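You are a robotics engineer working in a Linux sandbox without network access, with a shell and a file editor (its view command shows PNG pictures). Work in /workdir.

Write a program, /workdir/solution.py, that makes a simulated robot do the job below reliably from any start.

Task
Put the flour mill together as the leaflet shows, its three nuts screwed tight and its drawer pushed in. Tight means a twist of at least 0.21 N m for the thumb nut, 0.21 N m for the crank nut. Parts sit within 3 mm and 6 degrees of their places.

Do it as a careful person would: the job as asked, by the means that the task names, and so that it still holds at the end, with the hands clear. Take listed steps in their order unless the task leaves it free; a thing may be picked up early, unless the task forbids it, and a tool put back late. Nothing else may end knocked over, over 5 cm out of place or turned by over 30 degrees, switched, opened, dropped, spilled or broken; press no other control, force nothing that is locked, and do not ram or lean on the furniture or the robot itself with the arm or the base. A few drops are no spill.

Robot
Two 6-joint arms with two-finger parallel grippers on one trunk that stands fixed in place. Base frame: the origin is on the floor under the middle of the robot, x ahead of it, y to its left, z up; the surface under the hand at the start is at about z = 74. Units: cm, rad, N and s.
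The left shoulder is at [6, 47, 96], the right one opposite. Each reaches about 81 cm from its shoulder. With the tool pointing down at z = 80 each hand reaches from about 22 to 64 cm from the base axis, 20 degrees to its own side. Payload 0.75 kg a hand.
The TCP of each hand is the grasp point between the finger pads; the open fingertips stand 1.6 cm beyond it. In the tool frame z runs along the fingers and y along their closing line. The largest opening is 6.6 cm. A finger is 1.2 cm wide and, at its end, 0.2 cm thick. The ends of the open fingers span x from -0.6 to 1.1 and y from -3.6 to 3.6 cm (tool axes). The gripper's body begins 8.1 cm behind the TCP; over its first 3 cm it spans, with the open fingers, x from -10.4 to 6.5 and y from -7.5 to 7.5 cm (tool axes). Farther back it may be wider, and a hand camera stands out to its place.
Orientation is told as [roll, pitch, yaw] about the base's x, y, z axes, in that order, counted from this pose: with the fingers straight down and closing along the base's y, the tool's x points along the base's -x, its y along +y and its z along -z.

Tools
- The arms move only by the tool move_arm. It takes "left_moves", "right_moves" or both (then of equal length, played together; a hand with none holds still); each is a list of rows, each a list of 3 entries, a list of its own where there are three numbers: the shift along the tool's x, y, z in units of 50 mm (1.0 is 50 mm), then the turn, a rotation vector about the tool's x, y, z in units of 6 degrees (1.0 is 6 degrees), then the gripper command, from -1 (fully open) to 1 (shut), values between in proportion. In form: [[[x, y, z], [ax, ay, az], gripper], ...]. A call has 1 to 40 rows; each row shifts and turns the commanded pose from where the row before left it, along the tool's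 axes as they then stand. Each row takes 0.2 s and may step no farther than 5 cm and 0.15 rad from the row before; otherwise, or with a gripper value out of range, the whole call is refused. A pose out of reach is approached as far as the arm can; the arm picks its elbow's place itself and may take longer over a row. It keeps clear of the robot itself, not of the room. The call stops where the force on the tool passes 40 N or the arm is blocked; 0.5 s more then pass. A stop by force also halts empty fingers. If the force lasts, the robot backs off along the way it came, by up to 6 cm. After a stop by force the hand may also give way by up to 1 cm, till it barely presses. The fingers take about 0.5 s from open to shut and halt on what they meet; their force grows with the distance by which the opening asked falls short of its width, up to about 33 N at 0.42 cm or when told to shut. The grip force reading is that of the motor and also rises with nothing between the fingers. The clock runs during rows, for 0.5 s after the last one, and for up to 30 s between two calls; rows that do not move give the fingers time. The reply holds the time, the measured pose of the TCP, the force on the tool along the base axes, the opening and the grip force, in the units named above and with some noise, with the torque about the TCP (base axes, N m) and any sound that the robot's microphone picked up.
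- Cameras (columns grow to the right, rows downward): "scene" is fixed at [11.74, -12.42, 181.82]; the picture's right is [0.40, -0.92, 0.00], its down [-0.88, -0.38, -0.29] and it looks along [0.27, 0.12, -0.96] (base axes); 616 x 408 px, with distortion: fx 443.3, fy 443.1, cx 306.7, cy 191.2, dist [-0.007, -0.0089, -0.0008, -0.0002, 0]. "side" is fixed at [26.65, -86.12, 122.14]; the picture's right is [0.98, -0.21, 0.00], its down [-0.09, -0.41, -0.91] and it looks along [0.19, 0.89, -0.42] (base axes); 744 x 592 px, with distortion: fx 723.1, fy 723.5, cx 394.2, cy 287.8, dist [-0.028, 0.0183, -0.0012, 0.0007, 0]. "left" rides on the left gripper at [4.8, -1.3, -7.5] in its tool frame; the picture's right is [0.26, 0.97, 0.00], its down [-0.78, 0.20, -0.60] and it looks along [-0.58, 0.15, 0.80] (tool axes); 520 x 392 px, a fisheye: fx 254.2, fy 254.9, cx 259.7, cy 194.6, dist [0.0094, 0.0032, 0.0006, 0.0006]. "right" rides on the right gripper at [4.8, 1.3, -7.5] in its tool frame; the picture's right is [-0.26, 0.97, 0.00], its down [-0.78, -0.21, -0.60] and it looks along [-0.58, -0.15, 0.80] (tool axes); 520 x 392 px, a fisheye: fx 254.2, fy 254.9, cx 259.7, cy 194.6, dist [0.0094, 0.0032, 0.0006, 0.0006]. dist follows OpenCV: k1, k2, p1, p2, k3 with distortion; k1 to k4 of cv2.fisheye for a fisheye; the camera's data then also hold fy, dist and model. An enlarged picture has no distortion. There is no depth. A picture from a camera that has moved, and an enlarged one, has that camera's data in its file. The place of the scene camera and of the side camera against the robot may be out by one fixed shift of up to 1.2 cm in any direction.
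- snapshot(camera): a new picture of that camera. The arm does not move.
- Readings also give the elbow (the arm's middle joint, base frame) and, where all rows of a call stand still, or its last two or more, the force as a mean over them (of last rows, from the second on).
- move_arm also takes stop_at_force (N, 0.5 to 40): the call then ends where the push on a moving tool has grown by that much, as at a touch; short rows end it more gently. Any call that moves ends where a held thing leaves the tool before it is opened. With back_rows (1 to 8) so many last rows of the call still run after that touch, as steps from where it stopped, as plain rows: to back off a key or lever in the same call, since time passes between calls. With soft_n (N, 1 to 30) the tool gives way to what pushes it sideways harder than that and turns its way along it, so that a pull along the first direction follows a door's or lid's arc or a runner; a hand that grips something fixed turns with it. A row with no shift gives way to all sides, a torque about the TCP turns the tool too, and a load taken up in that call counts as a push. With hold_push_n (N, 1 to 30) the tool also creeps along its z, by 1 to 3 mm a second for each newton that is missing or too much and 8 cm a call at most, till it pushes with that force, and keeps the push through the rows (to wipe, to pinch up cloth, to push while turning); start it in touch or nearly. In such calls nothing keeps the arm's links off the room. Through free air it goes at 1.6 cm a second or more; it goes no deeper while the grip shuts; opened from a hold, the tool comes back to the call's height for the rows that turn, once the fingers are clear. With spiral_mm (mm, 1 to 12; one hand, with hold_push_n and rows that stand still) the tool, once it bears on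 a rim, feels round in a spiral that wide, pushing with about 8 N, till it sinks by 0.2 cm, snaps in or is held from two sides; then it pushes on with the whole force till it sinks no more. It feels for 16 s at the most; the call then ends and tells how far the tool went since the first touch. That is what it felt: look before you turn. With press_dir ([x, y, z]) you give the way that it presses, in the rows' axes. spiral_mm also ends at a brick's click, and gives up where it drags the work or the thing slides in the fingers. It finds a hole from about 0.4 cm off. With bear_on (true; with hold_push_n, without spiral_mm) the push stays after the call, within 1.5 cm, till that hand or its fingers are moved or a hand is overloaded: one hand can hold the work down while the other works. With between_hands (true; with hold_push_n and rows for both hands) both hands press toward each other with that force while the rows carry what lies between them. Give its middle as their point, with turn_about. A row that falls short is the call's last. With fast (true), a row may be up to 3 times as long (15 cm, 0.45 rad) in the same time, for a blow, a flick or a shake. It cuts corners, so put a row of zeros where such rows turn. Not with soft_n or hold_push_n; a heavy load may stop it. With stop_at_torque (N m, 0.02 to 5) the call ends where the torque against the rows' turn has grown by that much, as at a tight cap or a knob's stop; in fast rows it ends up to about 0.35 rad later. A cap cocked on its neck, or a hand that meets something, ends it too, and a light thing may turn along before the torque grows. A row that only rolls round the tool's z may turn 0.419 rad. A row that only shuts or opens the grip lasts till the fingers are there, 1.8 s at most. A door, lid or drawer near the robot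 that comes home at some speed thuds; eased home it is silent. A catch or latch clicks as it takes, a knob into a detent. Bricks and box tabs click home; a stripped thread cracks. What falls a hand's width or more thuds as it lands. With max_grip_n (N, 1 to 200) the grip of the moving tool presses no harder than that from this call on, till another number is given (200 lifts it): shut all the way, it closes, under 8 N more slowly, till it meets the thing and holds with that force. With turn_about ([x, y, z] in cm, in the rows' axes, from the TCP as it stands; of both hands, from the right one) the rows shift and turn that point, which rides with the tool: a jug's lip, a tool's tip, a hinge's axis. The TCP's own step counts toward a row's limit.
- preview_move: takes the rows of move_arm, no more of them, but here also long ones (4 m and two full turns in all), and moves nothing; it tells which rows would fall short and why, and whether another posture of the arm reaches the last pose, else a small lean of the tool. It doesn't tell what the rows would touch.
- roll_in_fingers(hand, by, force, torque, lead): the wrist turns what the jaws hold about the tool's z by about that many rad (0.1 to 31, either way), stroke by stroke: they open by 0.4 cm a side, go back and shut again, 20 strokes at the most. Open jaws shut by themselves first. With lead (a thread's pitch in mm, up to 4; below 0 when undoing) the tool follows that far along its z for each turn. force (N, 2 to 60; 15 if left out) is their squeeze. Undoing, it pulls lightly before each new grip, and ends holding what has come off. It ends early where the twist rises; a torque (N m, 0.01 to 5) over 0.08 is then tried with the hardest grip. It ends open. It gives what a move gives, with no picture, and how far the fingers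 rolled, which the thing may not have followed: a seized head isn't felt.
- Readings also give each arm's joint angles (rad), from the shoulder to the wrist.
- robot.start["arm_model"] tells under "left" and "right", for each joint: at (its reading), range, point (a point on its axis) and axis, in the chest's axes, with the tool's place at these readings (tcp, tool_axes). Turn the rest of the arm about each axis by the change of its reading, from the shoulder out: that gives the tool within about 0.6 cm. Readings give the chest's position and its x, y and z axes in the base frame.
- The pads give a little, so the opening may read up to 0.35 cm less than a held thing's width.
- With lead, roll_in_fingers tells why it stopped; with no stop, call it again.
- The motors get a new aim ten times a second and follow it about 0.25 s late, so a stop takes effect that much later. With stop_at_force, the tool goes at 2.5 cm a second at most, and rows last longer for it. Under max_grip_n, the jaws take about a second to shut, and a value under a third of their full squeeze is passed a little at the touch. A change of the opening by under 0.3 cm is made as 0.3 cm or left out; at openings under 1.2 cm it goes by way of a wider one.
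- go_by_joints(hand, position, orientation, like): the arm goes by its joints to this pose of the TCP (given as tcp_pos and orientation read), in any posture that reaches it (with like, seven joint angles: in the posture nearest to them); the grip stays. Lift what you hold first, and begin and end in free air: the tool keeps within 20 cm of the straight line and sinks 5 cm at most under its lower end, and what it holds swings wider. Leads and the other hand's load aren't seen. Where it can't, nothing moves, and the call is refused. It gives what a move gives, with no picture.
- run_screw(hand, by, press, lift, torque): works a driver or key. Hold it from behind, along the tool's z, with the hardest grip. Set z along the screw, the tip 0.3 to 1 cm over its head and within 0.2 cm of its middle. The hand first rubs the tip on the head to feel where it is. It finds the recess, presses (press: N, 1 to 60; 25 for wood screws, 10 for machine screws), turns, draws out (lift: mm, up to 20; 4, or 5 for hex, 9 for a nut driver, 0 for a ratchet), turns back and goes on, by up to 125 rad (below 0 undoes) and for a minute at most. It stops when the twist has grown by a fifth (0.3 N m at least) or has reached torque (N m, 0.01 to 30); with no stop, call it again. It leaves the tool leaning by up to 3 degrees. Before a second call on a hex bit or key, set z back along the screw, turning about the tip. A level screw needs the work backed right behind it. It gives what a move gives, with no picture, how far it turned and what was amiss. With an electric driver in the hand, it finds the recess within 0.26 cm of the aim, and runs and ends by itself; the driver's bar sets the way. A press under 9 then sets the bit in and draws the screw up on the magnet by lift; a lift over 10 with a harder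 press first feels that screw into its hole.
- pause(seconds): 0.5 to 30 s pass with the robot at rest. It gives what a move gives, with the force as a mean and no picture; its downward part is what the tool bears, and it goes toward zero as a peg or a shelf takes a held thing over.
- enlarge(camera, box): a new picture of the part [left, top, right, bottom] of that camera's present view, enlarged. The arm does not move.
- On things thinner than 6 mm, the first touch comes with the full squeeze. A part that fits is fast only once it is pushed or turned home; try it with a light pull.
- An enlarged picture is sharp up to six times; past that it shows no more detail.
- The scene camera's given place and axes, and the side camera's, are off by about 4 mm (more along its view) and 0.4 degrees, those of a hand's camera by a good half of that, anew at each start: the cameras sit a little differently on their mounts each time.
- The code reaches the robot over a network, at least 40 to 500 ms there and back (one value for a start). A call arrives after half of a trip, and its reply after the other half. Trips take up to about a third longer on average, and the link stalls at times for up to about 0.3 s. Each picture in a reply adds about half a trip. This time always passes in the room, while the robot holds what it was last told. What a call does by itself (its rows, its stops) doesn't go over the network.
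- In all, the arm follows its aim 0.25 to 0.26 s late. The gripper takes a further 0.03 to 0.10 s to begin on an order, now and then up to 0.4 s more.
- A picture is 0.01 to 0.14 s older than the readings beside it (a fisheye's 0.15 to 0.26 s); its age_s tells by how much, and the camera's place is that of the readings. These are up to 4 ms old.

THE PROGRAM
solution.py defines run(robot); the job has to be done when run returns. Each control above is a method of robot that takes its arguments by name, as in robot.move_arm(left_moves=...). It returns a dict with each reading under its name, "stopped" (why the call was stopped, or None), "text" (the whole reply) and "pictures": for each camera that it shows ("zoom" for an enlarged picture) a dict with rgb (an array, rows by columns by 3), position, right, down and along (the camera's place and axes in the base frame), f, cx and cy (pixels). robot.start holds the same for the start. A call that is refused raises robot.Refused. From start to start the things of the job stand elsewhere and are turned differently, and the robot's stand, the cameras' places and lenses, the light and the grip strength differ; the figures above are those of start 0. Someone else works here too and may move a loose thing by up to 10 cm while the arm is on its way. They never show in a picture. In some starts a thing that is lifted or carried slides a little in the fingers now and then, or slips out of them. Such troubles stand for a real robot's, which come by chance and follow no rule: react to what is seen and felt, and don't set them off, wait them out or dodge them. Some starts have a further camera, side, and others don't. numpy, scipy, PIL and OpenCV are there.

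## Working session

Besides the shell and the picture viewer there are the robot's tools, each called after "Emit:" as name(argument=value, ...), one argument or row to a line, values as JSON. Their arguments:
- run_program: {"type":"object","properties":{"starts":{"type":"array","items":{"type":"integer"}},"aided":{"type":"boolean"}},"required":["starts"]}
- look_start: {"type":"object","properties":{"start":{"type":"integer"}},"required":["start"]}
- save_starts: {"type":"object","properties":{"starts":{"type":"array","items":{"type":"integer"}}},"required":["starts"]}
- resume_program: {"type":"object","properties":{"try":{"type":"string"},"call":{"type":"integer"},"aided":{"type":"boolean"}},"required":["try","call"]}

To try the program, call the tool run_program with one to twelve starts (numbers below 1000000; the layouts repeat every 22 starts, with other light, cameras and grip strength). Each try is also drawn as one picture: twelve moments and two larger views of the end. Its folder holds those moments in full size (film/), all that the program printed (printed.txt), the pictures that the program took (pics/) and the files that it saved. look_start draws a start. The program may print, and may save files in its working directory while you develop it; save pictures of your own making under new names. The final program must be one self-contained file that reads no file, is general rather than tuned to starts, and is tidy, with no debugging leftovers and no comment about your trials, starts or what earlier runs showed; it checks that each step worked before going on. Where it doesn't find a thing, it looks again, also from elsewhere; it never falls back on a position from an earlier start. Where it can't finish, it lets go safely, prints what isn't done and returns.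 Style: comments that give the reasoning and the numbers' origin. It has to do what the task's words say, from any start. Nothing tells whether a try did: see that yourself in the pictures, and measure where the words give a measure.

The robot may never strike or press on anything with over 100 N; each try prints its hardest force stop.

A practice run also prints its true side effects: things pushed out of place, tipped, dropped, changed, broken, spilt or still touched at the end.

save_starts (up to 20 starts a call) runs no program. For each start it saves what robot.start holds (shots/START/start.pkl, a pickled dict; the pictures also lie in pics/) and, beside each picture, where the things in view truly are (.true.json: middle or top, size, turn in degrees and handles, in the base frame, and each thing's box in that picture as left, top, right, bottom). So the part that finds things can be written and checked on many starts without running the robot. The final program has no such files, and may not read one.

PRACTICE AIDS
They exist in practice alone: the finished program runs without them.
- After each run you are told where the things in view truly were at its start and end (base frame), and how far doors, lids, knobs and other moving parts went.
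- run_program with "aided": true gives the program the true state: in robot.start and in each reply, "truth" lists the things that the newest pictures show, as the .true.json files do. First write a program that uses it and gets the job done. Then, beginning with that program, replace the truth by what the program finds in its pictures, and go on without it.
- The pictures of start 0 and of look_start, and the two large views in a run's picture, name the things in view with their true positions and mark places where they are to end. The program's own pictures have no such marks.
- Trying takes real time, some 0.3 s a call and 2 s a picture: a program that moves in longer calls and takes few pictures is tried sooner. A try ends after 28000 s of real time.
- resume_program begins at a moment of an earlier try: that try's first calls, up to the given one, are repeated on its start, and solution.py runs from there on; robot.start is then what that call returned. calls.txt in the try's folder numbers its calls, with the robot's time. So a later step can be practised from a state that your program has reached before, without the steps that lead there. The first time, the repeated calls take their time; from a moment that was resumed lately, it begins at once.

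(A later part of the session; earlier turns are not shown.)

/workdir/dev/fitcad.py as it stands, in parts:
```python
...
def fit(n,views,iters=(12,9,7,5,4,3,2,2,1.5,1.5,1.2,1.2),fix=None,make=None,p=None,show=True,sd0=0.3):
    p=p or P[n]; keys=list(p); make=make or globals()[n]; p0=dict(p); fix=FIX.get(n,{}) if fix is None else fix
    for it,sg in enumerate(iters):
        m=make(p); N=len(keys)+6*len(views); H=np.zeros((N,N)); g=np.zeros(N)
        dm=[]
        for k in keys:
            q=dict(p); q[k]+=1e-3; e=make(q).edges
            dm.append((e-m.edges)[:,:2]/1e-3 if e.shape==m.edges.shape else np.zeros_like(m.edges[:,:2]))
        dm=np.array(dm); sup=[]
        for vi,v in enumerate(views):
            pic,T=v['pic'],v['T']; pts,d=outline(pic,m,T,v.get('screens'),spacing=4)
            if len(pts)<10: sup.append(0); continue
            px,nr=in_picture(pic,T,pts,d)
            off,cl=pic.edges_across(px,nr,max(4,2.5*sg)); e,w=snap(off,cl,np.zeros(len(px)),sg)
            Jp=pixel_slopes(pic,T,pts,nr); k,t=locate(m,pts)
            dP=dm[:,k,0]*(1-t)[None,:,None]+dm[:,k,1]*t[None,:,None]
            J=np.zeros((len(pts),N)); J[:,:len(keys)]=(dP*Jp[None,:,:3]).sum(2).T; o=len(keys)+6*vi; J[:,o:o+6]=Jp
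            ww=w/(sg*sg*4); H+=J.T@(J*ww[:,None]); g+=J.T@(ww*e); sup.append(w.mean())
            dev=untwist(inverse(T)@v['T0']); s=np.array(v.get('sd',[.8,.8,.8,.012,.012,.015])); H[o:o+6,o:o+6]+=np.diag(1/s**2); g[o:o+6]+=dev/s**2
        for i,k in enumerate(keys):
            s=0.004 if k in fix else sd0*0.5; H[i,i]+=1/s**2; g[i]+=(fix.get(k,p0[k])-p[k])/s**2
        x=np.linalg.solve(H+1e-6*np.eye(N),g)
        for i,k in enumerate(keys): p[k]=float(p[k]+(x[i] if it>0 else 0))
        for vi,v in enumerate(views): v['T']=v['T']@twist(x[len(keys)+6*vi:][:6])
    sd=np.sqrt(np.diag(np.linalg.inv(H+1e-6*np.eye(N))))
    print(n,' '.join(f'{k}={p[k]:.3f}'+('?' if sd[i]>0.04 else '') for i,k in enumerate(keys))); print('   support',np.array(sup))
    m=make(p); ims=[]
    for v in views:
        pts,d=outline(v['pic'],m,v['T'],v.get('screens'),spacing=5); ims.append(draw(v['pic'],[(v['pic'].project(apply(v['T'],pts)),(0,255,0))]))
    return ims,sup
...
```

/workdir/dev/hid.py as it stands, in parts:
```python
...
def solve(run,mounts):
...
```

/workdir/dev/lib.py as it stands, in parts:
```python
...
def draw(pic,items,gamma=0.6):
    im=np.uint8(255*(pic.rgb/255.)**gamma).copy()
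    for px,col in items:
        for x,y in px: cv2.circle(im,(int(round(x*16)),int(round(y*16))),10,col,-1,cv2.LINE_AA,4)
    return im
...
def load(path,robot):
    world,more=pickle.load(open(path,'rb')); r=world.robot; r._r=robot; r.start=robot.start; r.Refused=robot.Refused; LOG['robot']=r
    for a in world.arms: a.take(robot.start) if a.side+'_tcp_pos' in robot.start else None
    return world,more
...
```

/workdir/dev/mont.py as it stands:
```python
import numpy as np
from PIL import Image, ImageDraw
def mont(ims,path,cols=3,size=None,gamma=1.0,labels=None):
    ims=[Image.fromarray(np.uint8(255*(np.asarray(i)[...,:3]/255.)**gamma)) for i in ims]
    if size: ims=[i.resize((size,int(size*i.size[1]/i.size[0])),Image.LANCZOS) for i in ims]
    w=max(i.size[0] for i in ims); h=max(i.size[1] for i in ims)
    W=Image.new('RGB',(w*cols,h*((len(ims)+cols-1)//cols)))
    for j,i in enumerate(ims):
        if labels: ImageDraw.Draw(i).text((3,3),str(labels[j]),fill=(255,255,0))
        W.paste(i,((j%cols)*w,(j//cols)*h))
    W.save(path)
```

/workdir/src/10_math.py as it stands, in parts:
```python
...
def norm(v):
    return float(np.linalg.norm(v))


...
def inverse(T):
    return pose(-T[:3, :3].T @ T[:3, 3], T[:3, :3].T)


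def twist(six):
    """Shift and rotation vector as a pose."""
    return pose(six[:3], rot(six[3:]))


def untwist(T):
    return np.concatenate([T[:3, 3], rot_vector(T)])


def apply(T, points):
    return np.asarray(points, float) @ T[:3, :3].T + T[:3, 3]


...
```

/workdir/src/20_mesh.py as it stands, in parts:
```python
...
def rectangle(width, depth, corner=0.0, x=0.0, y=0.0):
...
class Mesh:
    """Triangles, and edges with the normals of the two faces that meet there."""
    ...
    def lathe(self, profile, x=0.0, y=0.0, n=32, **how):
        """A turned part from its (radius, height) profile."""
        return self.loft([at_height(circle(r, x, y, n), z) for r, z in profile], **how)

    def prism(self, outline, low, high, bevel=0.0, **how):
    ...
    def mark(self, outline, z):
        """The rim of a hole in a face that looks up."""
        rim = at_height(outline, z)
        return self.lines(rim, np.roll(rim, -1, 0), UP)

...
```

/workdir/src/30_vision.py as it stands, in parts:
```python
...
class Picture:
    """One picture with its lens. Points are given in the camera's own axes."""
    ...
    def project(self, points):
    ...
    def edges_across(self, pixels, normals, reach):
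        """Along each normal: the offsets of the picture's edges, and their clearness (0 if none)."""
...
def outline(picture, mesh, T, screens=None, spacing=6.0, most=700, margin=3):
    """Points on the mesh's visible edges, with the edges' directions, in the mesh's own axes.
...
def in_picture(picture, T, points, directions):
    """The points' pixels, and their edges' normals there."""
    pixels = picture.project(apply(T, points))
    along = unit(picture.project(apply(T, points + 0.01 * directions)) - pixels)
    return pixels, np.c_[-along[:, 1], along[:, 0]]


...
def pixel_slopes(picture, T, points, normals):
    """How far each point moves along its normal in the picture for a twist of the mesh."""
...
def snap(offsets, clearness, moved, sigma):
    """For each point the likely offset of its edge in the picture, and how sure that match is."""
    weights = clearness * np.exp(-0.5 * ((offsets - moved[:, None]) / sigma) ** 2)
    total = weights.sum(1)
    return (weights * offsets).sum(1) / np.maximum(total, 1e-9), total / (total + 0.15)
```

```bash
cd /workdir; cat runs/025_start0/printed.txt | sed 's/  */ /g'
```

```text
ideal [ 0. -0.7 11. -0.3 -10.3 0.4] min-norm [-0. 3.1 2.8 0. 1. 0. ]
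A3 dq [ 0.7 -3.6 17.9 1.4 -17.3 -0. ] dp [ 0.2 0.7 -3.5] dR [-2. -3. -0.]
A3 dq [-0.3 -0.8 6.5 0.1 -6.7 -0.2] dp [-0.1 -0.1 -1.5] dR [-0. -1. -0.]
A3 dq [-1.1 0.5 9.3 0.7 -9.9 -1. ] dp [-0.1 -0.5 -3. ] dR [0. 0. 0.]
A3 dq [ 0.2 -0.1 9.1 -0.4 -9. 0.6] dp [ 0.1 0. -2.7] dR [ 0. -0. 0.]
A3 dq [-0.3 -0.7 10. 0.1 -9.2 -0.1] dp [-0.2 0. -2.7] dR [-0. 0. -0.]
A3 dq [ -0.3 -0.7 11.5 1.6 -12.9 -2.6] dp [ 0.2 0. -2.9] dR [-1.3 -2. -1.5]
A3 dq [-0. 0.5 8.5 -0.1 -6.9 0.2] dp [-0.1 0.1 -3. ] dR [0. 2. 0.]
A3 dq [ 0. -0.4 10.6 -0.3 -10.1 0.4] dp [-0.1 0.1 -3. ] dR [0. 0. 0.]
A3 dq [ 0.2 -0.7 9.7 -0.7 -13. 0.8] dp [ 0.3 -0.2 -2.1] dR [-0. -4. -0.]
A3 dq [-0.3 -0.8 9. 0.1 -8.3 -0.1] dp [-0.3 0.1 -2.4] dR [ 0. -0. -0.]
A3 dq [ 0.5 0.6 8.9 -0.8 -9.5 1.1] dp [ 0.2 0.1 -2.9] dR [-0. 0. -0.]
A3 dq [ -0.7 -0.2 8.8 1.1 -10.7 0.4] dp [ 0. -0.2 -2.3] dR [-0.6 -2. 1.5]
A3 dq [ 1.1 -0.4 7.3 -2.7 -7.8 2.9] dp [ 0.1 0.2 -1.9] dR [ 1. -1. -0.]
A3 dq [ -0.9 -0.1 10.5 0.5 -10.4 -0.8] dp [-0.4 -0.1 -3.1] dR [0. 0. 0.]
A3 dq [ 1.1 -0.2 10.3 -1.4 -10.1 2.1] dp [ 0.1 0.5 -3. ] dR [-0. -0. -0.]
A3 dq [ -0.7 -0.8 9.4 0.2 -10.5 -0.5] dp [-0.3 -0.1 -2.2] dR [ 0. -2. -0.]
ideal [-0. -0.2 3.7 -0.1 -3.4 0.2] min-norm [-0. 1. 0.9 0. 0.3 -0. ]
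A1 dq [ 0.4 -1.2 6.9 -1.1 -8.7 2.6] dp [ 0.2 -0.1 -1.2] dR [ 0.3 -3. 1.5]
A1 dq [ 0.6 -1.5 6. -0.6 -4.5 0.9] dp [-0.1 0.4 -1.2] dR [ 0. 0. -0.]
A1 dq [ 0.2 -0.2 0.3 -0.2 -0.1 0.2] dp [0. 0.1 0. ] dR [-0. -0. -0.]
A1 dq [-0.2 -0.1 6.5 -0. -6.4 0.1] dp [-0. -0.1 -1.9] dR [ 0. 0. -0.]
A1 dq [ 0.2 -0.8 2.1 -0.2 -1.3 0.3] dp [-0.1 0.2 -0.3] dR [0. 0. 0.]
A1 dq [ 0.2 -0.8 2.4 -0.2 -1.6 0.3] dp [-0.1 0.2 -0.4] dR [-0. -0. 0.]
A1 dq [-0.3 -0.6 5.6 0.4 -7.1 0.4] dp [ 0.1 -0.2 -1.2] dR [-0.3 -2. 0.7]
A1 dq [-0.2 -0.4 3.5 0.1 -3.1 -0.1] dp [-0.1 0. -0.9] dR [-0. -0. 0.]
A1 dq [ 0.5 -0.2 6. -0.1 -3.8 1.4] dp [ 0. 0.4 -2. ] dR [-0.3 2. 0.7]
A1 dq [ 0. -0.6 1.7 -0.2 -3.1 0.2] dp [ 0.1 -0.1 0. ] dR [ 0. -2. 0.]
A1 dq [-0.7 0.4 1.8 2.3 -2.3 -3.4] dp [ 0.1 -0.1 -0.7] dR [-1.3 -0. -1.5]
A1 dq [ 0.3 0.4 1.1 -0.4 -1.5 0.5] dp [ 0.2 0. -0.5] dR [ 0. -0. -0.]
A1 dq [-0.2 -0.9 7.2 -0.1 -6.3 0.1] dp [-0.2 0.1 -1.8] dR [0. 0. 0.]
A1 dq [ 0.2 -0.8 4.8 -0.3 -3.9 0.4] dp [-0.1 0.2 -1.1] dR [-0. 0. -0.]
ideal [ -0. -2.9 44. -1. -41. 1.6] min-norm [-0. 12.4 11.3 0.1 3.9 -0. ]
B3 dq [ 0.4 -3.1 45.8 -1.4 -42.7 2.2] dp [ -0.1 0.3 -12.5] dR [-0. -0. 0.]
B3 dq [ 0.4 -1.3 38.7 -0.5 -37.4 0.8] dp [ 0. 0.4 -11.1] dR [-0.7 0. -0.7]
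B3 dq [ -1. -0.6 35.4 2.3 -39.9 -1.6] dp [ 0.2 -0.2 -9.7] dR [-2. -5. -0.]
B3 dq [ -0.3 -0. 36.7 -2. -38.6 2.7] dp [ -0.5 0.1 -10.7] dR [ 0.7 -2. 0.7]
B3 dq [ -0.1 0. 32.4 -0.4 -37.4 0.2] dp [-0.1 0.2 -9. ] dR [-0.7 -5. -0.7]
ideal [ -0. -1.4 22. -0.6 -20.5 0.9] min-norm [-0. 6.2 5.6 0.1 1.9 -0. ]
A6 dq [ 1.1 -2.8 22.1 -1.9 -19.2 4.1] dp [-0.1 0.6 -5.5] dR [0.3 0. 1.5]
A6 dq [ 0.2 -2.1 20.5 -1.1 -22.4 1.4] dp [ 0.2 -0.1 -4.8] dR [-0. -4. 0.]
A6 dq [ -0.3 -2.4 24.5 1.3 -22.2 -1.9] dp [-0.3 0.5 -6.4] dR [-1.3 -0. -1.5]
A6 dq [ 0.2 0.8 16.4 -0.6 -15.2 1. ] dp [ 0. 0.1 -5.5] dR [ 0. 2. -0.]
A6 dq [ -0.3 -0. 22.1 0.4 -22.1 -0.7] dp [-0.1 0.1 -6.6] dR [-0.7 -0. -0.7]
A6 dq [ 0.4 0.1 16.2 -0.3 -19.3 0.2] dp [ 0.4 0. -4.5] dR [-0.7 -3. -0.7]
A6 dq [ 0. -0.9 18.8 -1.9 -19.8 2.6] dp [-0.3 0.1 -5. ] dR [ 0.7 -2. 0.7]
A6 dq [ -0.4 -1. 18.4 1.3 -21.6 -0. ] dp [ 0. 0.1 -4.6] dR [-1.3 -4. 0.7]
ideal [ -0.2 10.5 -14. 0.2 3.5 -0.4] min-norm [-0.2 6.9 -6.3 -0.1 -7. -0. ]
D3 dq [ 0.4 -1. 0.5 -0.4 -1.5 0.5] dp [0.1 0.1 0.5] dR [-0. -2. -0.]
D3 dq [ 0.4 -0.4 -12.2 -1.1 1.7 -0.1] dp [ 0.9 -0.8 5.3] dR [ 0.3 -11. -0.8]
D3 dq [ -0.2 5.3 -11.5 0.5 1.2 0.1] dp [ 1.5 -1.5 2. ] dR [-0.3 -5. 0.7]
D3 dq [ 0.3 10.6 -15.4 -0.1 6.8 0.2] dp [ 2. -1.7 0.1] dR [-0. 2. 0.]
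D3 dq [ -0.2 11.6 -15.2 0.1 1.5 -0.3] dp [ 2.5 -2.5 0.1] dR [ 0. -2. -0.]
D3 dq [ -0. 10.1 -14. 0.2 5.9 -0.2] dp [ 1.8 -1.7 -0.2] dR [-0. 2. 0.]
D3 dq [ -0.5 11.5 -17.6 0.5 4.1 -0.8] dp [ 2.3 -2.5 0.8] dR [ 0. -2. -0.]
D3 dq [ 0.2 10.4 -14.1 -0.1 3.7 0.1] dp [ 2.1 -1.9 -0.1] dR [ 0. 0. -0.]
D3 dq [ 0.9 13.4 -18.4 -2.4 5.1 3.4] dp [ 2.7 -2.4 -0.1] dR [ 1.4 -0. 1.5]
D3 dq [ -0. 10. -14.9 0.2 7. -0.3] dp [ 1.7 -1.6 0. ] dR [0. 2. 0.]
D3 dq [ -0.9 13.3 -18.5 2.5 5.1 -3.7] dp [ 2.5 -2.5 -0.1] dR [-1.4 0. -1.5]
D3 dq [ 0.3 8.7 -14.5 -2.6 5.8 1.6] dp [ 1.4 -1.7 0.6] dR [ 2. 0. -0.]
R3 dq [ 1. 0.1 0.2 -8.7 9.1 9.1] dp [-1.6 0.3 -1.3] dR [6.7 9. 3. ]
R3 dq [-0.2 -0.2 -0.4 0.2 0.6 -0.3] dp [-0.1 -0. 0.2] dR [ 0. -0. 0.]
R3 dq [ 0. 0. -0.7 0. 0.7 -0. ] dp [-0. 0. 0.2] dR [ 0. 0. -0.]
R3 dq [-2.3 -1.1 1.6 9.7 1.1 -5.4] dp [-0.2 0.6 -0.3] dR [-6. 2. 2.2]
R3 dq [ 0.3 0.2 -4.9 -2.1 7.8 -0.1] dp [-0.5 0.2 1. ] dR [ 1.7 3. -1.5]
R3 dq [-0.5 -0.6 -7.1 1.5 9.6 -2.2] dp [-0.5 0.4 2.1] dR [-0.7 2. -0.7]
R3 dq [ 0. 0.1 -0.7 0. 0.7 -0. ] dp [0. 0. 0.2] dR [ 0. -0. -0.]
R3 dq [-0.2 0.3 -1.1 0.2 0.8 -0.3] dp [ 0. -0.1 0.2] dR [ 0. -0. 0.]
R3 dq [ 0. 0.2 -8.7 -2.6 15.6 6.6] dp [-1.2 0.5 1.6] dR [2.6 7. 5.3]
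R3 dq [ 0.1 -0.2 -1.6 1.1 -0.3 -0.7] dp [0.3 0. 0.8] dR [-1. -2. -0.]
R3 dq [ 0.2 0.2 -7.2 -0.3 9. -0.6] dp [-0.3 0.3 1.8] dR [ 0.3 2. -0.7]
R3 dq [ 0.8 0.3 -0.8 -2.3 0.5 3.4] dp [0.1 0. 0.1] dR [ 1.3 -0. 1.5]
R3 dq [-0.2 0.3 -0.7 0.2 0.4 -0.2] dp [ 0. -0.1 0.1] dR [ 0. -0. -0.]
R3 dq [ -0.4 4.4 -12.5 -0.5 18.2 -1. ] dp [-0.6 0.1 0.7] dR [ 1.4 10. -0.7]
Z dq [ 0. -0.6 1.3 -0.2 -2.7 0.1] dp [ 0.1 -0.1 0.1] dR [-0. -2. 0.]
Z dq [ 0. -0.5 0.7 -0. -0.2 0. ] dp [-0.1 0.1 -0. ] dR [ 0. 0. -0.]
Z dq [ 0.2 -0.2 0.3 -0.2 -0.1 0.2] dp [-0. 0.1 0. ] dR [-0. -0. 0.]
Z dq [ 0.2 -0.2 0.3 -0.2 -0.1 0.2] dp [ 0. 0.1 -0. ] dR [ 0. 0. -0.]
Z dq [-0.2 -0.2 -0. 0.2 0.3 -0.2] dp [-0.1 -0. 0.1] dR [0. 0. 0.]
Z dq [ 0.2 -0.2 0.3 -0.2 -0.1 0.2] dp [0. 0.1 0. ] dR [-0. -0. 0.]
```

```bash
cd /workdir; ls runs/024_start0/ov | tr '\n' ' '; cat > dev/ovm.py <<'EOF'
import sys,glob; sys.path.insert(0,'/workdir/dev')
from mont import *
run=sys.argv[1]; ids=sys.argv[2:]
fs=sorted(glob.glob(f'/workdir/runs/{run}/ov/*.jpg'))
num=lambda f:int(f[-8:-4])
if len(ids)==1 and '-' in ids[0]:
    a,b=map(int,ids[0].split('-')); fs=[f for f in fs if a<=num(f)<=b]
else: fs=[min(fs,key=lambda f:abs(num(f)-int(i))) for i in ids]
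cols=2 if len(fs)<=4 else 3 if len(fs)<=9 else 4 if len(fs)<=16 else 5
def sq(f):
    im=Image.open(f); s=(1400//cols)/max(im.size); return im.resize((int(im.size[0]*s),int(im.size[1]*s)),Image.LANCZOS)
mont([sq(f) for f in fs[:25]],'/workdir/pics/m.png',cols)
EOF
python3 dev/ovm.py 024_start0 61 70 78 91 100 110 141 182 188
```

```text
0004.jpg 0007.jpg 0013.jpg 0016.jpg 0020.jpg 0021.jpg 0025.jpg 0026.jpg 0029.jpg 0036.jpg 0039.jpg 0040.jpg 0043.jpg 0055.jpg 0060.jpg 0061.jpg 0064.jpg 0070.jpg 0073.jpg 0074.jpg 0077.jpg 0091.jpg 0096.jpg 0097.jpg 0100.jpg 0106.jpg 0109.jpg 0110.jpg 0113.jpg 0121.jpg 0129.jpg 0141.jpg 0151.jpg 0159.jpg 0167.jpg 0182.jpg 0187.jpg 0188.jpg 0191.jpg 0197.jpg 0200.jpg 0201.jpg 0204.jpg 0220.jpg 0235.jpg 0243.jpg 0255.jpg 0262.jpg 0267.jpg 0278.jpg 0286.jpg 0291.jpg 
```

View /workdir/pics/m.png

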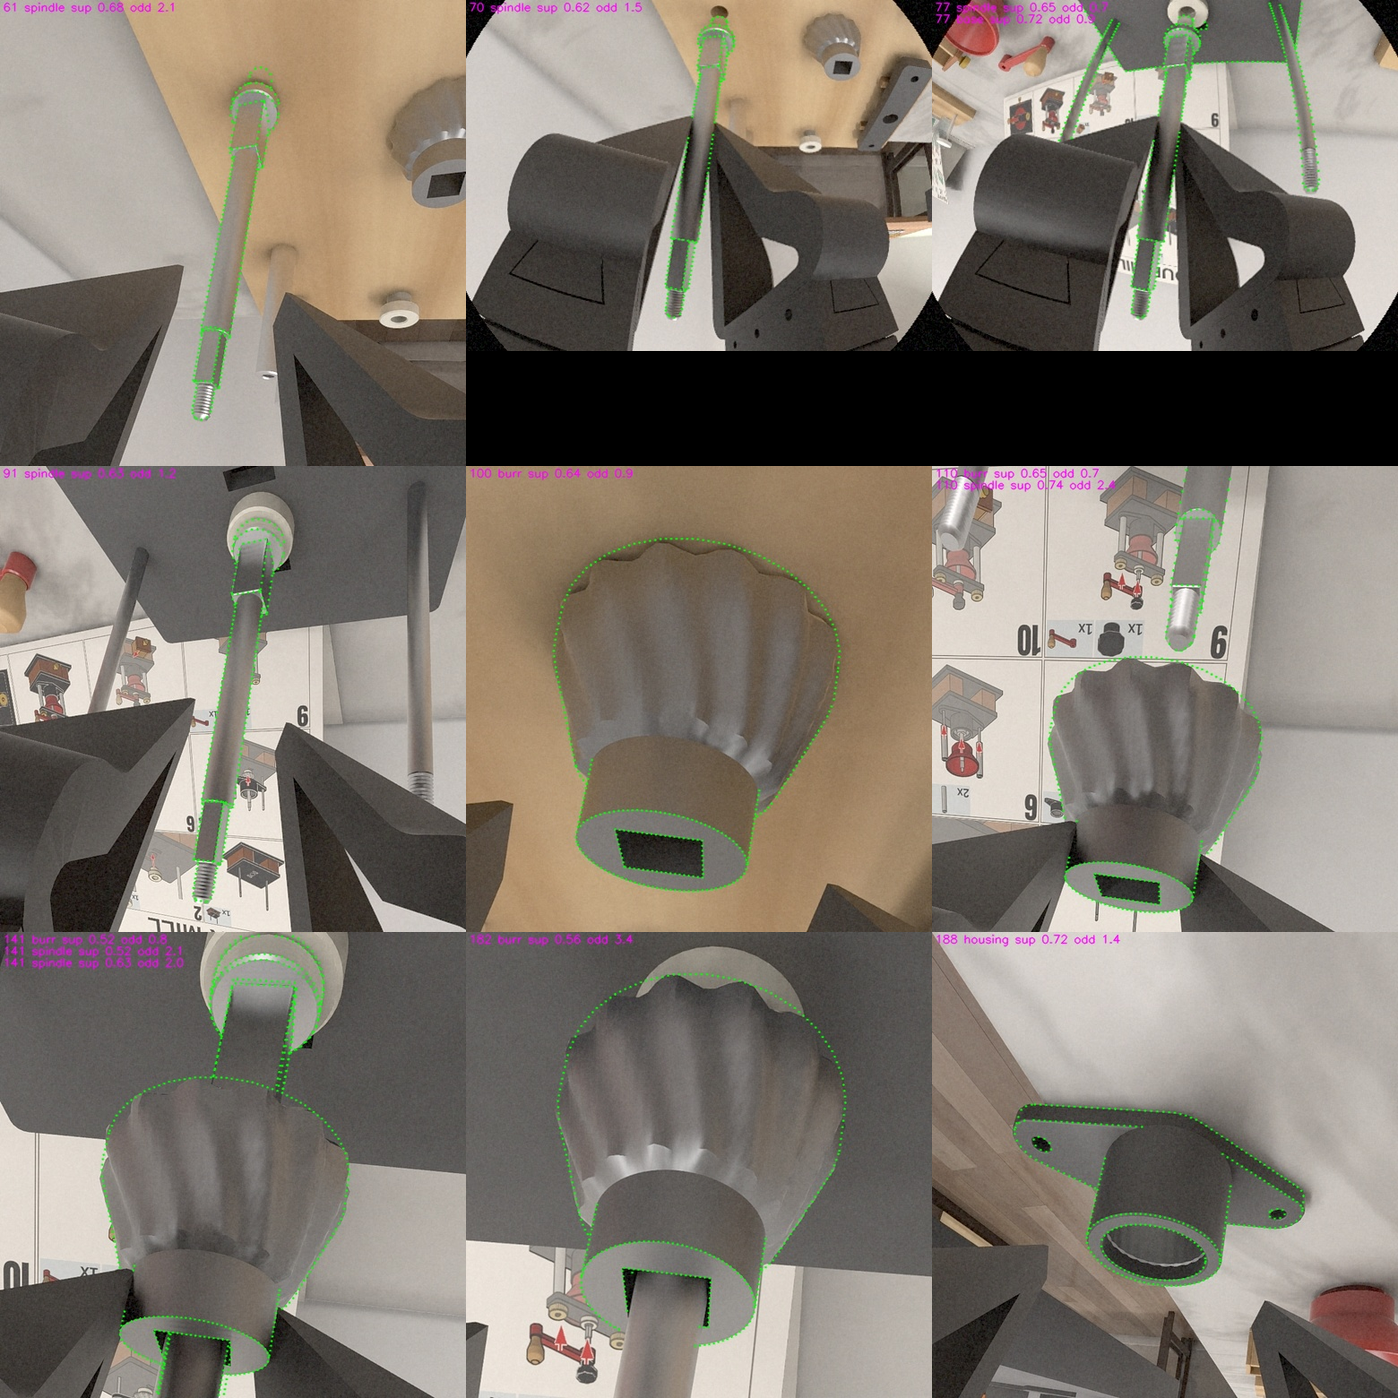

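```bash
cd /workdir; ls runs/024_start0/film; python3 - <<'EOF'
import sys,glob; sys.path.insert(0,'dev')
from mont import *
fs=sorted(glob.glob('runs/024_start0/film/*'))
ims=[Image.open('runs/024_start0/ov/%04d.jpg'%k).convert('RGB') for k in (204,235)]+[Image.open(f).convert('RGB') for f in fs[-2:]]
mont(ims,'pics/m.png',2,700,0.8)
EOF
grep -n -A14 "blocked at 3 [1-4]" runs/024_start0/printed.txt | cut -c1-120 | grep -v fit | head -50
```

```text
00_0s.png
01_18s.png
02_39s.png
03_55s.png
04_72s.png
05_100s.png
06_123s.png
07_153s.png
08_179s.png
09_215s.png
10_266s.png
11_300s.png
227:   blocked at 3 1
230-      over [-0.05  0.03  3.89] [-0.03  1.04 -1.79]
231-      over [-0.05  0.03  3.85] [-0.04  0.99 -1.83]
232-      sink 3.85 -> 3.55 [-0.06  0.04  3.57] [-0.01  0.69 -1.71] [0.7, -3.3, -0.1]
233-      sink 3.57 -> 3.27 [-0.07  0.04  3.52] [-0.01  0.69 -1.71] [-2.6, 3.8, 0.4]
234-      sink 3.52 -> 3.22 [-0.06  0.06  3.53] [-0.01  0.69 -1.71] [-1.7, 3.5, 1.4]
235:   blocked at 3 2
238-      over [0.05 0.01 3.8 ] [-0.1  -1.36  1.5 ]
239-      over [0.09 0.05 3.57] [ 0.17 -1.44  0.95]
240-      sink 3.57 -> 3.27 [0.07 0.05 3.38] [ 0.45 -1.57  1.05] [0.4, -3.0, -1.9]
241-      sink 3.38 -> 3.08 [0.07 0.07 3.2 ] [ 0.66 -1.74  1.  ] [1.7, -5.1, -1.0]
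242-      sink 3.20 -> 2.90 [0.08 0.08 3.19] [ 0.66 -1.74  1.  ] [-7.3, 8.6, -1.9]
243-      sink 3.19 -> 2.89 [0.08 0.08 3.08] [ 0.77 -1.87  0.88] [0.3, -2.9, -0.4]
244-      sink 3.08 -> 2.78 [0.06 0.09 2.85] [ 0.87 -2.03  0.88] [2.7, -3.8, 0.1]
245-      sink 2.85 -> 2.55 [0.06 0.09 2.84] [ 0.87 -2.03  0.88] [-5.6, 9.4, -2.4]
246-      sink 2.84 -> 2.55 [0.06 0.1  2.83] [ 0.87 -2.03  0.88] [-0.3, -0.4, 0.1]
247:   blocked at 3 3
250-      over [ 0.04 -0.02  3.84] [-0.44 -0.23 -0.07]
251-      over [ 0.05 -0.01  3.78] [-0.44 -0.23 -0.19]
252-      sink 3.78 -> 3.48 [ 0.05 -0.01  3.75] [-0.44 -0.23 -0.19] [-1.5, 1.3, -0.2]
253-      sink 3.75 -> 3.45 [ 0.05 -0.01  3.73] [-0.44 -0.23 -0.19] [-1.4, 1.4, -0.5]
254:   blocked at 3 4
259-      sink 4.49 -> 4.19 [-0.03  0.13  4.48] [ 2.14  1.52 -4.31] [-1.6, 4.4, -2.5]
260-      sink 4.48 -> 4.18 [-0.02  0.13  4.48] [ 2.14  1.52 -4.31] [-1.6, 5.7, -1.9]
261-   blocked at 3 5
265-      sink 4.55 -> 4.25 [-0.12  0.03  4.52] [-0.54 -1.17  3.97] [3.6, -9.8, -3.4]
266-      sink 4.52 -> 4.22 [-0.11  0.07  4.34] [-0.26 -1.17  3.73] [3.1, -9.5, -1.6]
267-      sink 4.34 -> 4.04 [-0.13  0.1   4.05] [-0.05 -1.34  3.62] [5.0, -9.8, -3.0]
268-      sink 4.05 -> 3.75 [-0.12  0.07  3.85] [ 0.11 -1.56  3.48] [3.3, -7.1, -1.6]
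```

View /workdir/pics/m.png

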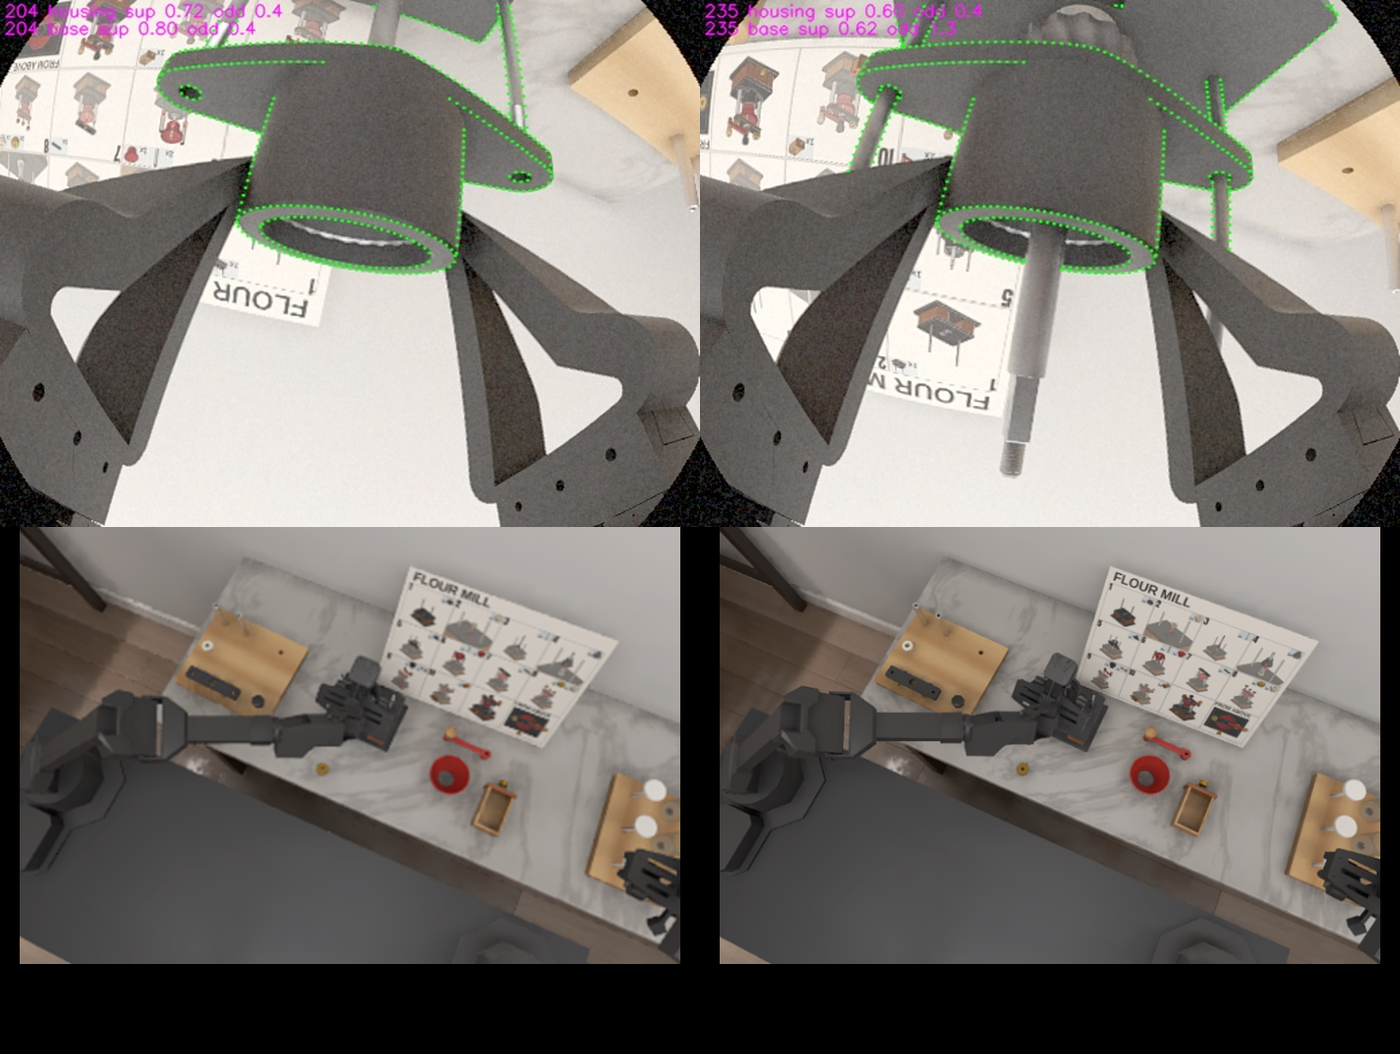

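```bash
cd /workdir; cat > dev/refit.py <<'EOF'
import sys; sys.path.insert(0,'/workdir/dev')
from lib import *; from mont import *
np.set_printoptions(precision=3,suppress=True,linewidth=200)
def views_of(name,runs,most=24,minf=0,sup=0.5):
    fs=[f for r in runs for f in sorted(glob.glob(f'/workdir/runs/{r}/fits/*_{name.replace(" ","")}.pkl'))]
    out=[]
    for f in fs:
        d=pickle.load(open(f,'rb')); p=d['pic']
        pic=Picture(dict(rgb=cv2.imdecode(d['png'],1),f=p['f'],fy=p['fy'],cx=p['centre'][0],cy=p['centre'][1],model=p['model'],dist=p['dist'],right=p['told'][:3,0],down=p['told'][:3,1],along=p['told'][:3,2],position=p['told'][:3,3]))
        if pic.f/norm(d['T'][:3,3])<minf: continue
        out.append(dict(pic=pic,T=d['T'],T0=d['T'],screens=d['screens'],file=f))
    if len(out)>most: out=[out[i] for i in np.linspace(0,len(out)-1,most).astype(int)]
    return out
def locate(m,pts):
    a,b=m.edges[:,0],m.edges[:,1]; d=b-a
    t=np.clip(((pts[:,None]-a)*d).sum(2)/(d*d).sum(1),0,1); dist=np.linalg.norm(a+t[...,None]*d-pts[:,None],axis=2); k=dist.argmin(1)
    return k,t[np.arange(len(pts)),k]
def refit(make,p,fix,views,iters=(6,5,4,3,3,2,2,1.5,1.5,1.2,1.2),sd0=0.15,show=9,tag='m'):
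    p=dict(p); keys=[k for k in p if k not in fix]; p0=dict(p); K=len(keys)
    for it,sg in enumerate(iters):
        m=make(**p); N=K+6*len(views); H=np.zeros((N,N)); g=np.zeros(N); dm=[]
        for k in keys:
            e=make(**{**p,k:p[k]+1e-3}).edges
            dm.append((e-m.edges)[:,:2]/1e-3 if e.shape==m.edges.shape else np.zeros_like(m.edges[:,:2]))
        dm=np.array(dm); sup=[]
        for vi,v in enumerate(views):
            pic,T=v['pic'],v['T']; pts,d=outline(pic,m,T,v.get('screens'),spacing=4); o=K+6*vi
            dev=untwist(inverse(T)@v['T0']); s=np.array([.3,.3,.3,.03,.03,.03]); H[o:o+6,o:o+6]+=np.diag(1/s**2); g[o:o+6]+=dev/s**2
            if len(pts)<10: sup.append(0); continue
            px,nr=in_picture(pic,T,pts,d); sgv=max(sg*min(1,pic.f/norm(T[:3,3])/70),0.8)
            off,cl=pic.edges_across(px,nr,max(4,2.5*sgv)); e,w=snap(off,cl,np.zeros(len(px)),sgv)
            Jp=pixel_slopes(pic,T,pts,nr); k,t=locate(m,pts)
            dP=dm[:,k,0]*(1-t)[None,:,None]+dm[:,k,1]*t[None,:,None]
            J=np.zeros((len(pts),N)); J[:,:K]=(dP*Jp[None,:,:3]).sum(2).T; J[:,o:o+6]=Jp
            ww=w/(sgv*sgv*4); H+=J.T@(J*ww[:,None]); g+=J.T@(ww*e); sup.append(w.mean())
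        for i,k in enumerate(keys): H[i,i]+=1/sd0**2; g[i]+=(p0[k]-p[k])/sd0**2
        x=np.linalg.solve(H+1e-6*np.eye(N),g)
        for i,k in enumerate(keys): p[k]=float(p[k]+x[i])
        for vi,v in enumerate(views): v['T']=v['T']@twist(x[K+6*vi:][:6])
    sd=np.sqrt(np.diag(np.linalg.inv(H+1e-6*np.eye(N))))
    print(' '.join(f'{k}={p[k]:.3f}'+('?' if sd[i]>0.03 else '') for i,k in enumerate(keys))); print('   support',np.round(sup,2),'mean %.3f'%np.mean(sup))
    print('   mean shift in camera',np.mean([v['T'][:3,3]-v['T0'][:3,3] for v in views],0))
    m=make(**p); ims=[]
    for v in views:
        pts,d=outline(v['pic'],m,v['T'],v.get('screens'),spacing=6); ims.append(draw(v['pic'],[(v['pic'].project(apply(v['T'],pts)),(0,255,0))]))
    if show:
        sel=[ims[i] for i in np.linspace(0,len(ims)-1,min(show,len(ims))).astype(int)]; cols=2 if len(sel)<=4 else 3
        def sq(a):
            im=Image.fromarray(a); s=(1400//cols)/max(im.size); return im.resize((int(im.size[0]*s),int(im.size[1]*s)),Image.LANCZOS)
        mont([sq(a) for a in sel],f'/workdir/pics/{tag}.png',cols)
    return p
EOF
cat > /tmp/r1.py <<'EOF'
import sys; sys.path.insert(0,'/workdir/dev')
from refit import *
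R=['022*','023*','024*']
def bushing(b,c,r0,h0,r1,h1,c1,cb,c2):
    return Mesh().lathe([(b,0),(r0-c,0),(r0,c),(r0,h0),(r1-c2,h0),(r1,h0+c2),(r1,h1-c1),(r1-c1,h1),(b+cb,h1),(b,h1-cb),(b,0)])
refit(bushing,dict(b=.525,c=.08,r0=.8,h0=1.05,r1=1.3,h1=1.9,c1=.1,cb=.1,c2=.03),('r1','h1'),views_of('bushing',R,minf=50),show=4,tag='m1')
def burr(r0,r1,z1,r2,z2,z3,rh,q):
    m=Mesh().lathe([(0.7,0),(r0,0),(r1,z1),(r2,z2),(rh,z3)],creases=False)
    return m.lathe([(rh+0.01,z3),(rh,z3),(rh,3.2),(0.7,3.2)]).mark(rectangle(q,q),3.2)
refit(burr,dict(r0=1.95,r1=2.05,z1=.5,r2=1.46,z2=2.0,z3=2.2,rh=1.2,q=1.17),('rh',),views_of('burr',R,minf=40),show=4,tag='m2')
def nut(r,z0,c,b,cb,c0):
    return Mesh().lathe([(b,0),(0.77,0),(0.77,z0),(r-c0,z0),(r,z0+c0),(r,1.5-c),(r-c,1.5),(b+cb,1.5),(b,1.5-cb),(b,0)])
refit(nut,dict(r=1.4,z0=.5,c=.08,b=.33,cb=.08,c0=.03),('r',),views_of('thumb nut',R,minf=50),show=4,tag='m3')
def spindle(z1,rc,z2,q1,z3,r,z4,q2,z5,rt):
    m=Mesh().lathe([(0,0),(0.4,0),(0.5,0.1),(0.5,z1),(rc,z1),(rc,z2),(0,z2)],n=24)
    m.prism(rectangle(q1,q1),z2,z3); m.lathe([(r,z3),(r,z4),(0,z4)],n=24); m.prism(rectangle(q2,q2),z4,z5)
    return m.lathe([(rt,z5),(rt,15.3),(0.17,15.5),(0,15.5)],n=20,creases=False)
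refit(spindle,dict(z1=1.8,rc=1,z2=2.3,q1=1.1,z3=4.76,r=.5,z4=12.57,q2=.65,z5=14.37,rt=.29),('rc','z1'),views_of('spindle',R,most=40,minf=20),show=9,tag='m4')
EOF
python3 /tmp/r1.py
```

```text
b=0.531 c=0.054 r0=0.802 h0=1.059 c1=0.082 cb=0.082 c2=0.012
   support [0.78 0.77 0.73 0.75 0.78 0.78 0.81 0.79 0.8  0.73 0.73 0.8  0.81 0.79 0.78 0.7  0.73 0.79 0.82 0.81 0.81 0.71 0.76 0.81] mean 0.774
   mean shift in camera [ 0.    -0.013  0.067]
r0=1.978 r1=2.103 z1=0.400 r2=1.480 z2=1.933 z3=2.148 q=1.164
   support [0.67 0.66 0.64 0.64 0.61 0.63 0.56 0.54 0.53 0.58 0.66 0.66 0.67 0.65 0.64 0.67 0.61 0.55 0.59 0.54 0.57 0.57 0.54 0.55] mean 0.605
   mean shift in camera [-0.009  0.002 -0.08 ]
z0=0.502 c=0.080 b=0.332 cb=0.082 c0=0.019
   support [0.71 0.71 0.73 0.76 0.74 0.76 0.77 0.77 0.77 0.76 0.74 0.76 0.75 0.75 0.76 0.74 0.74 0.75 0.75 0.75] mean 0.749
   mean shift in camera [ 0.     0.01  -0.064]
z2=2.386 q1=1.103 z3=4.811 r=0.491 z4=12.592 q2=0.616 z5=14.369 rt=0.287
   support [0.64 0.78 0.73 0.73 0.78 0.6  0.58 0.57 0.58 0.68 0.73 0.65 0.72 0.75 0.57 0.58 0.59 0.6  0.61 0.59 0.67 0.6  0.61 0.51] mean 0.643
   mean shift in camera [ 0.004 -0.01  -0.032]
```

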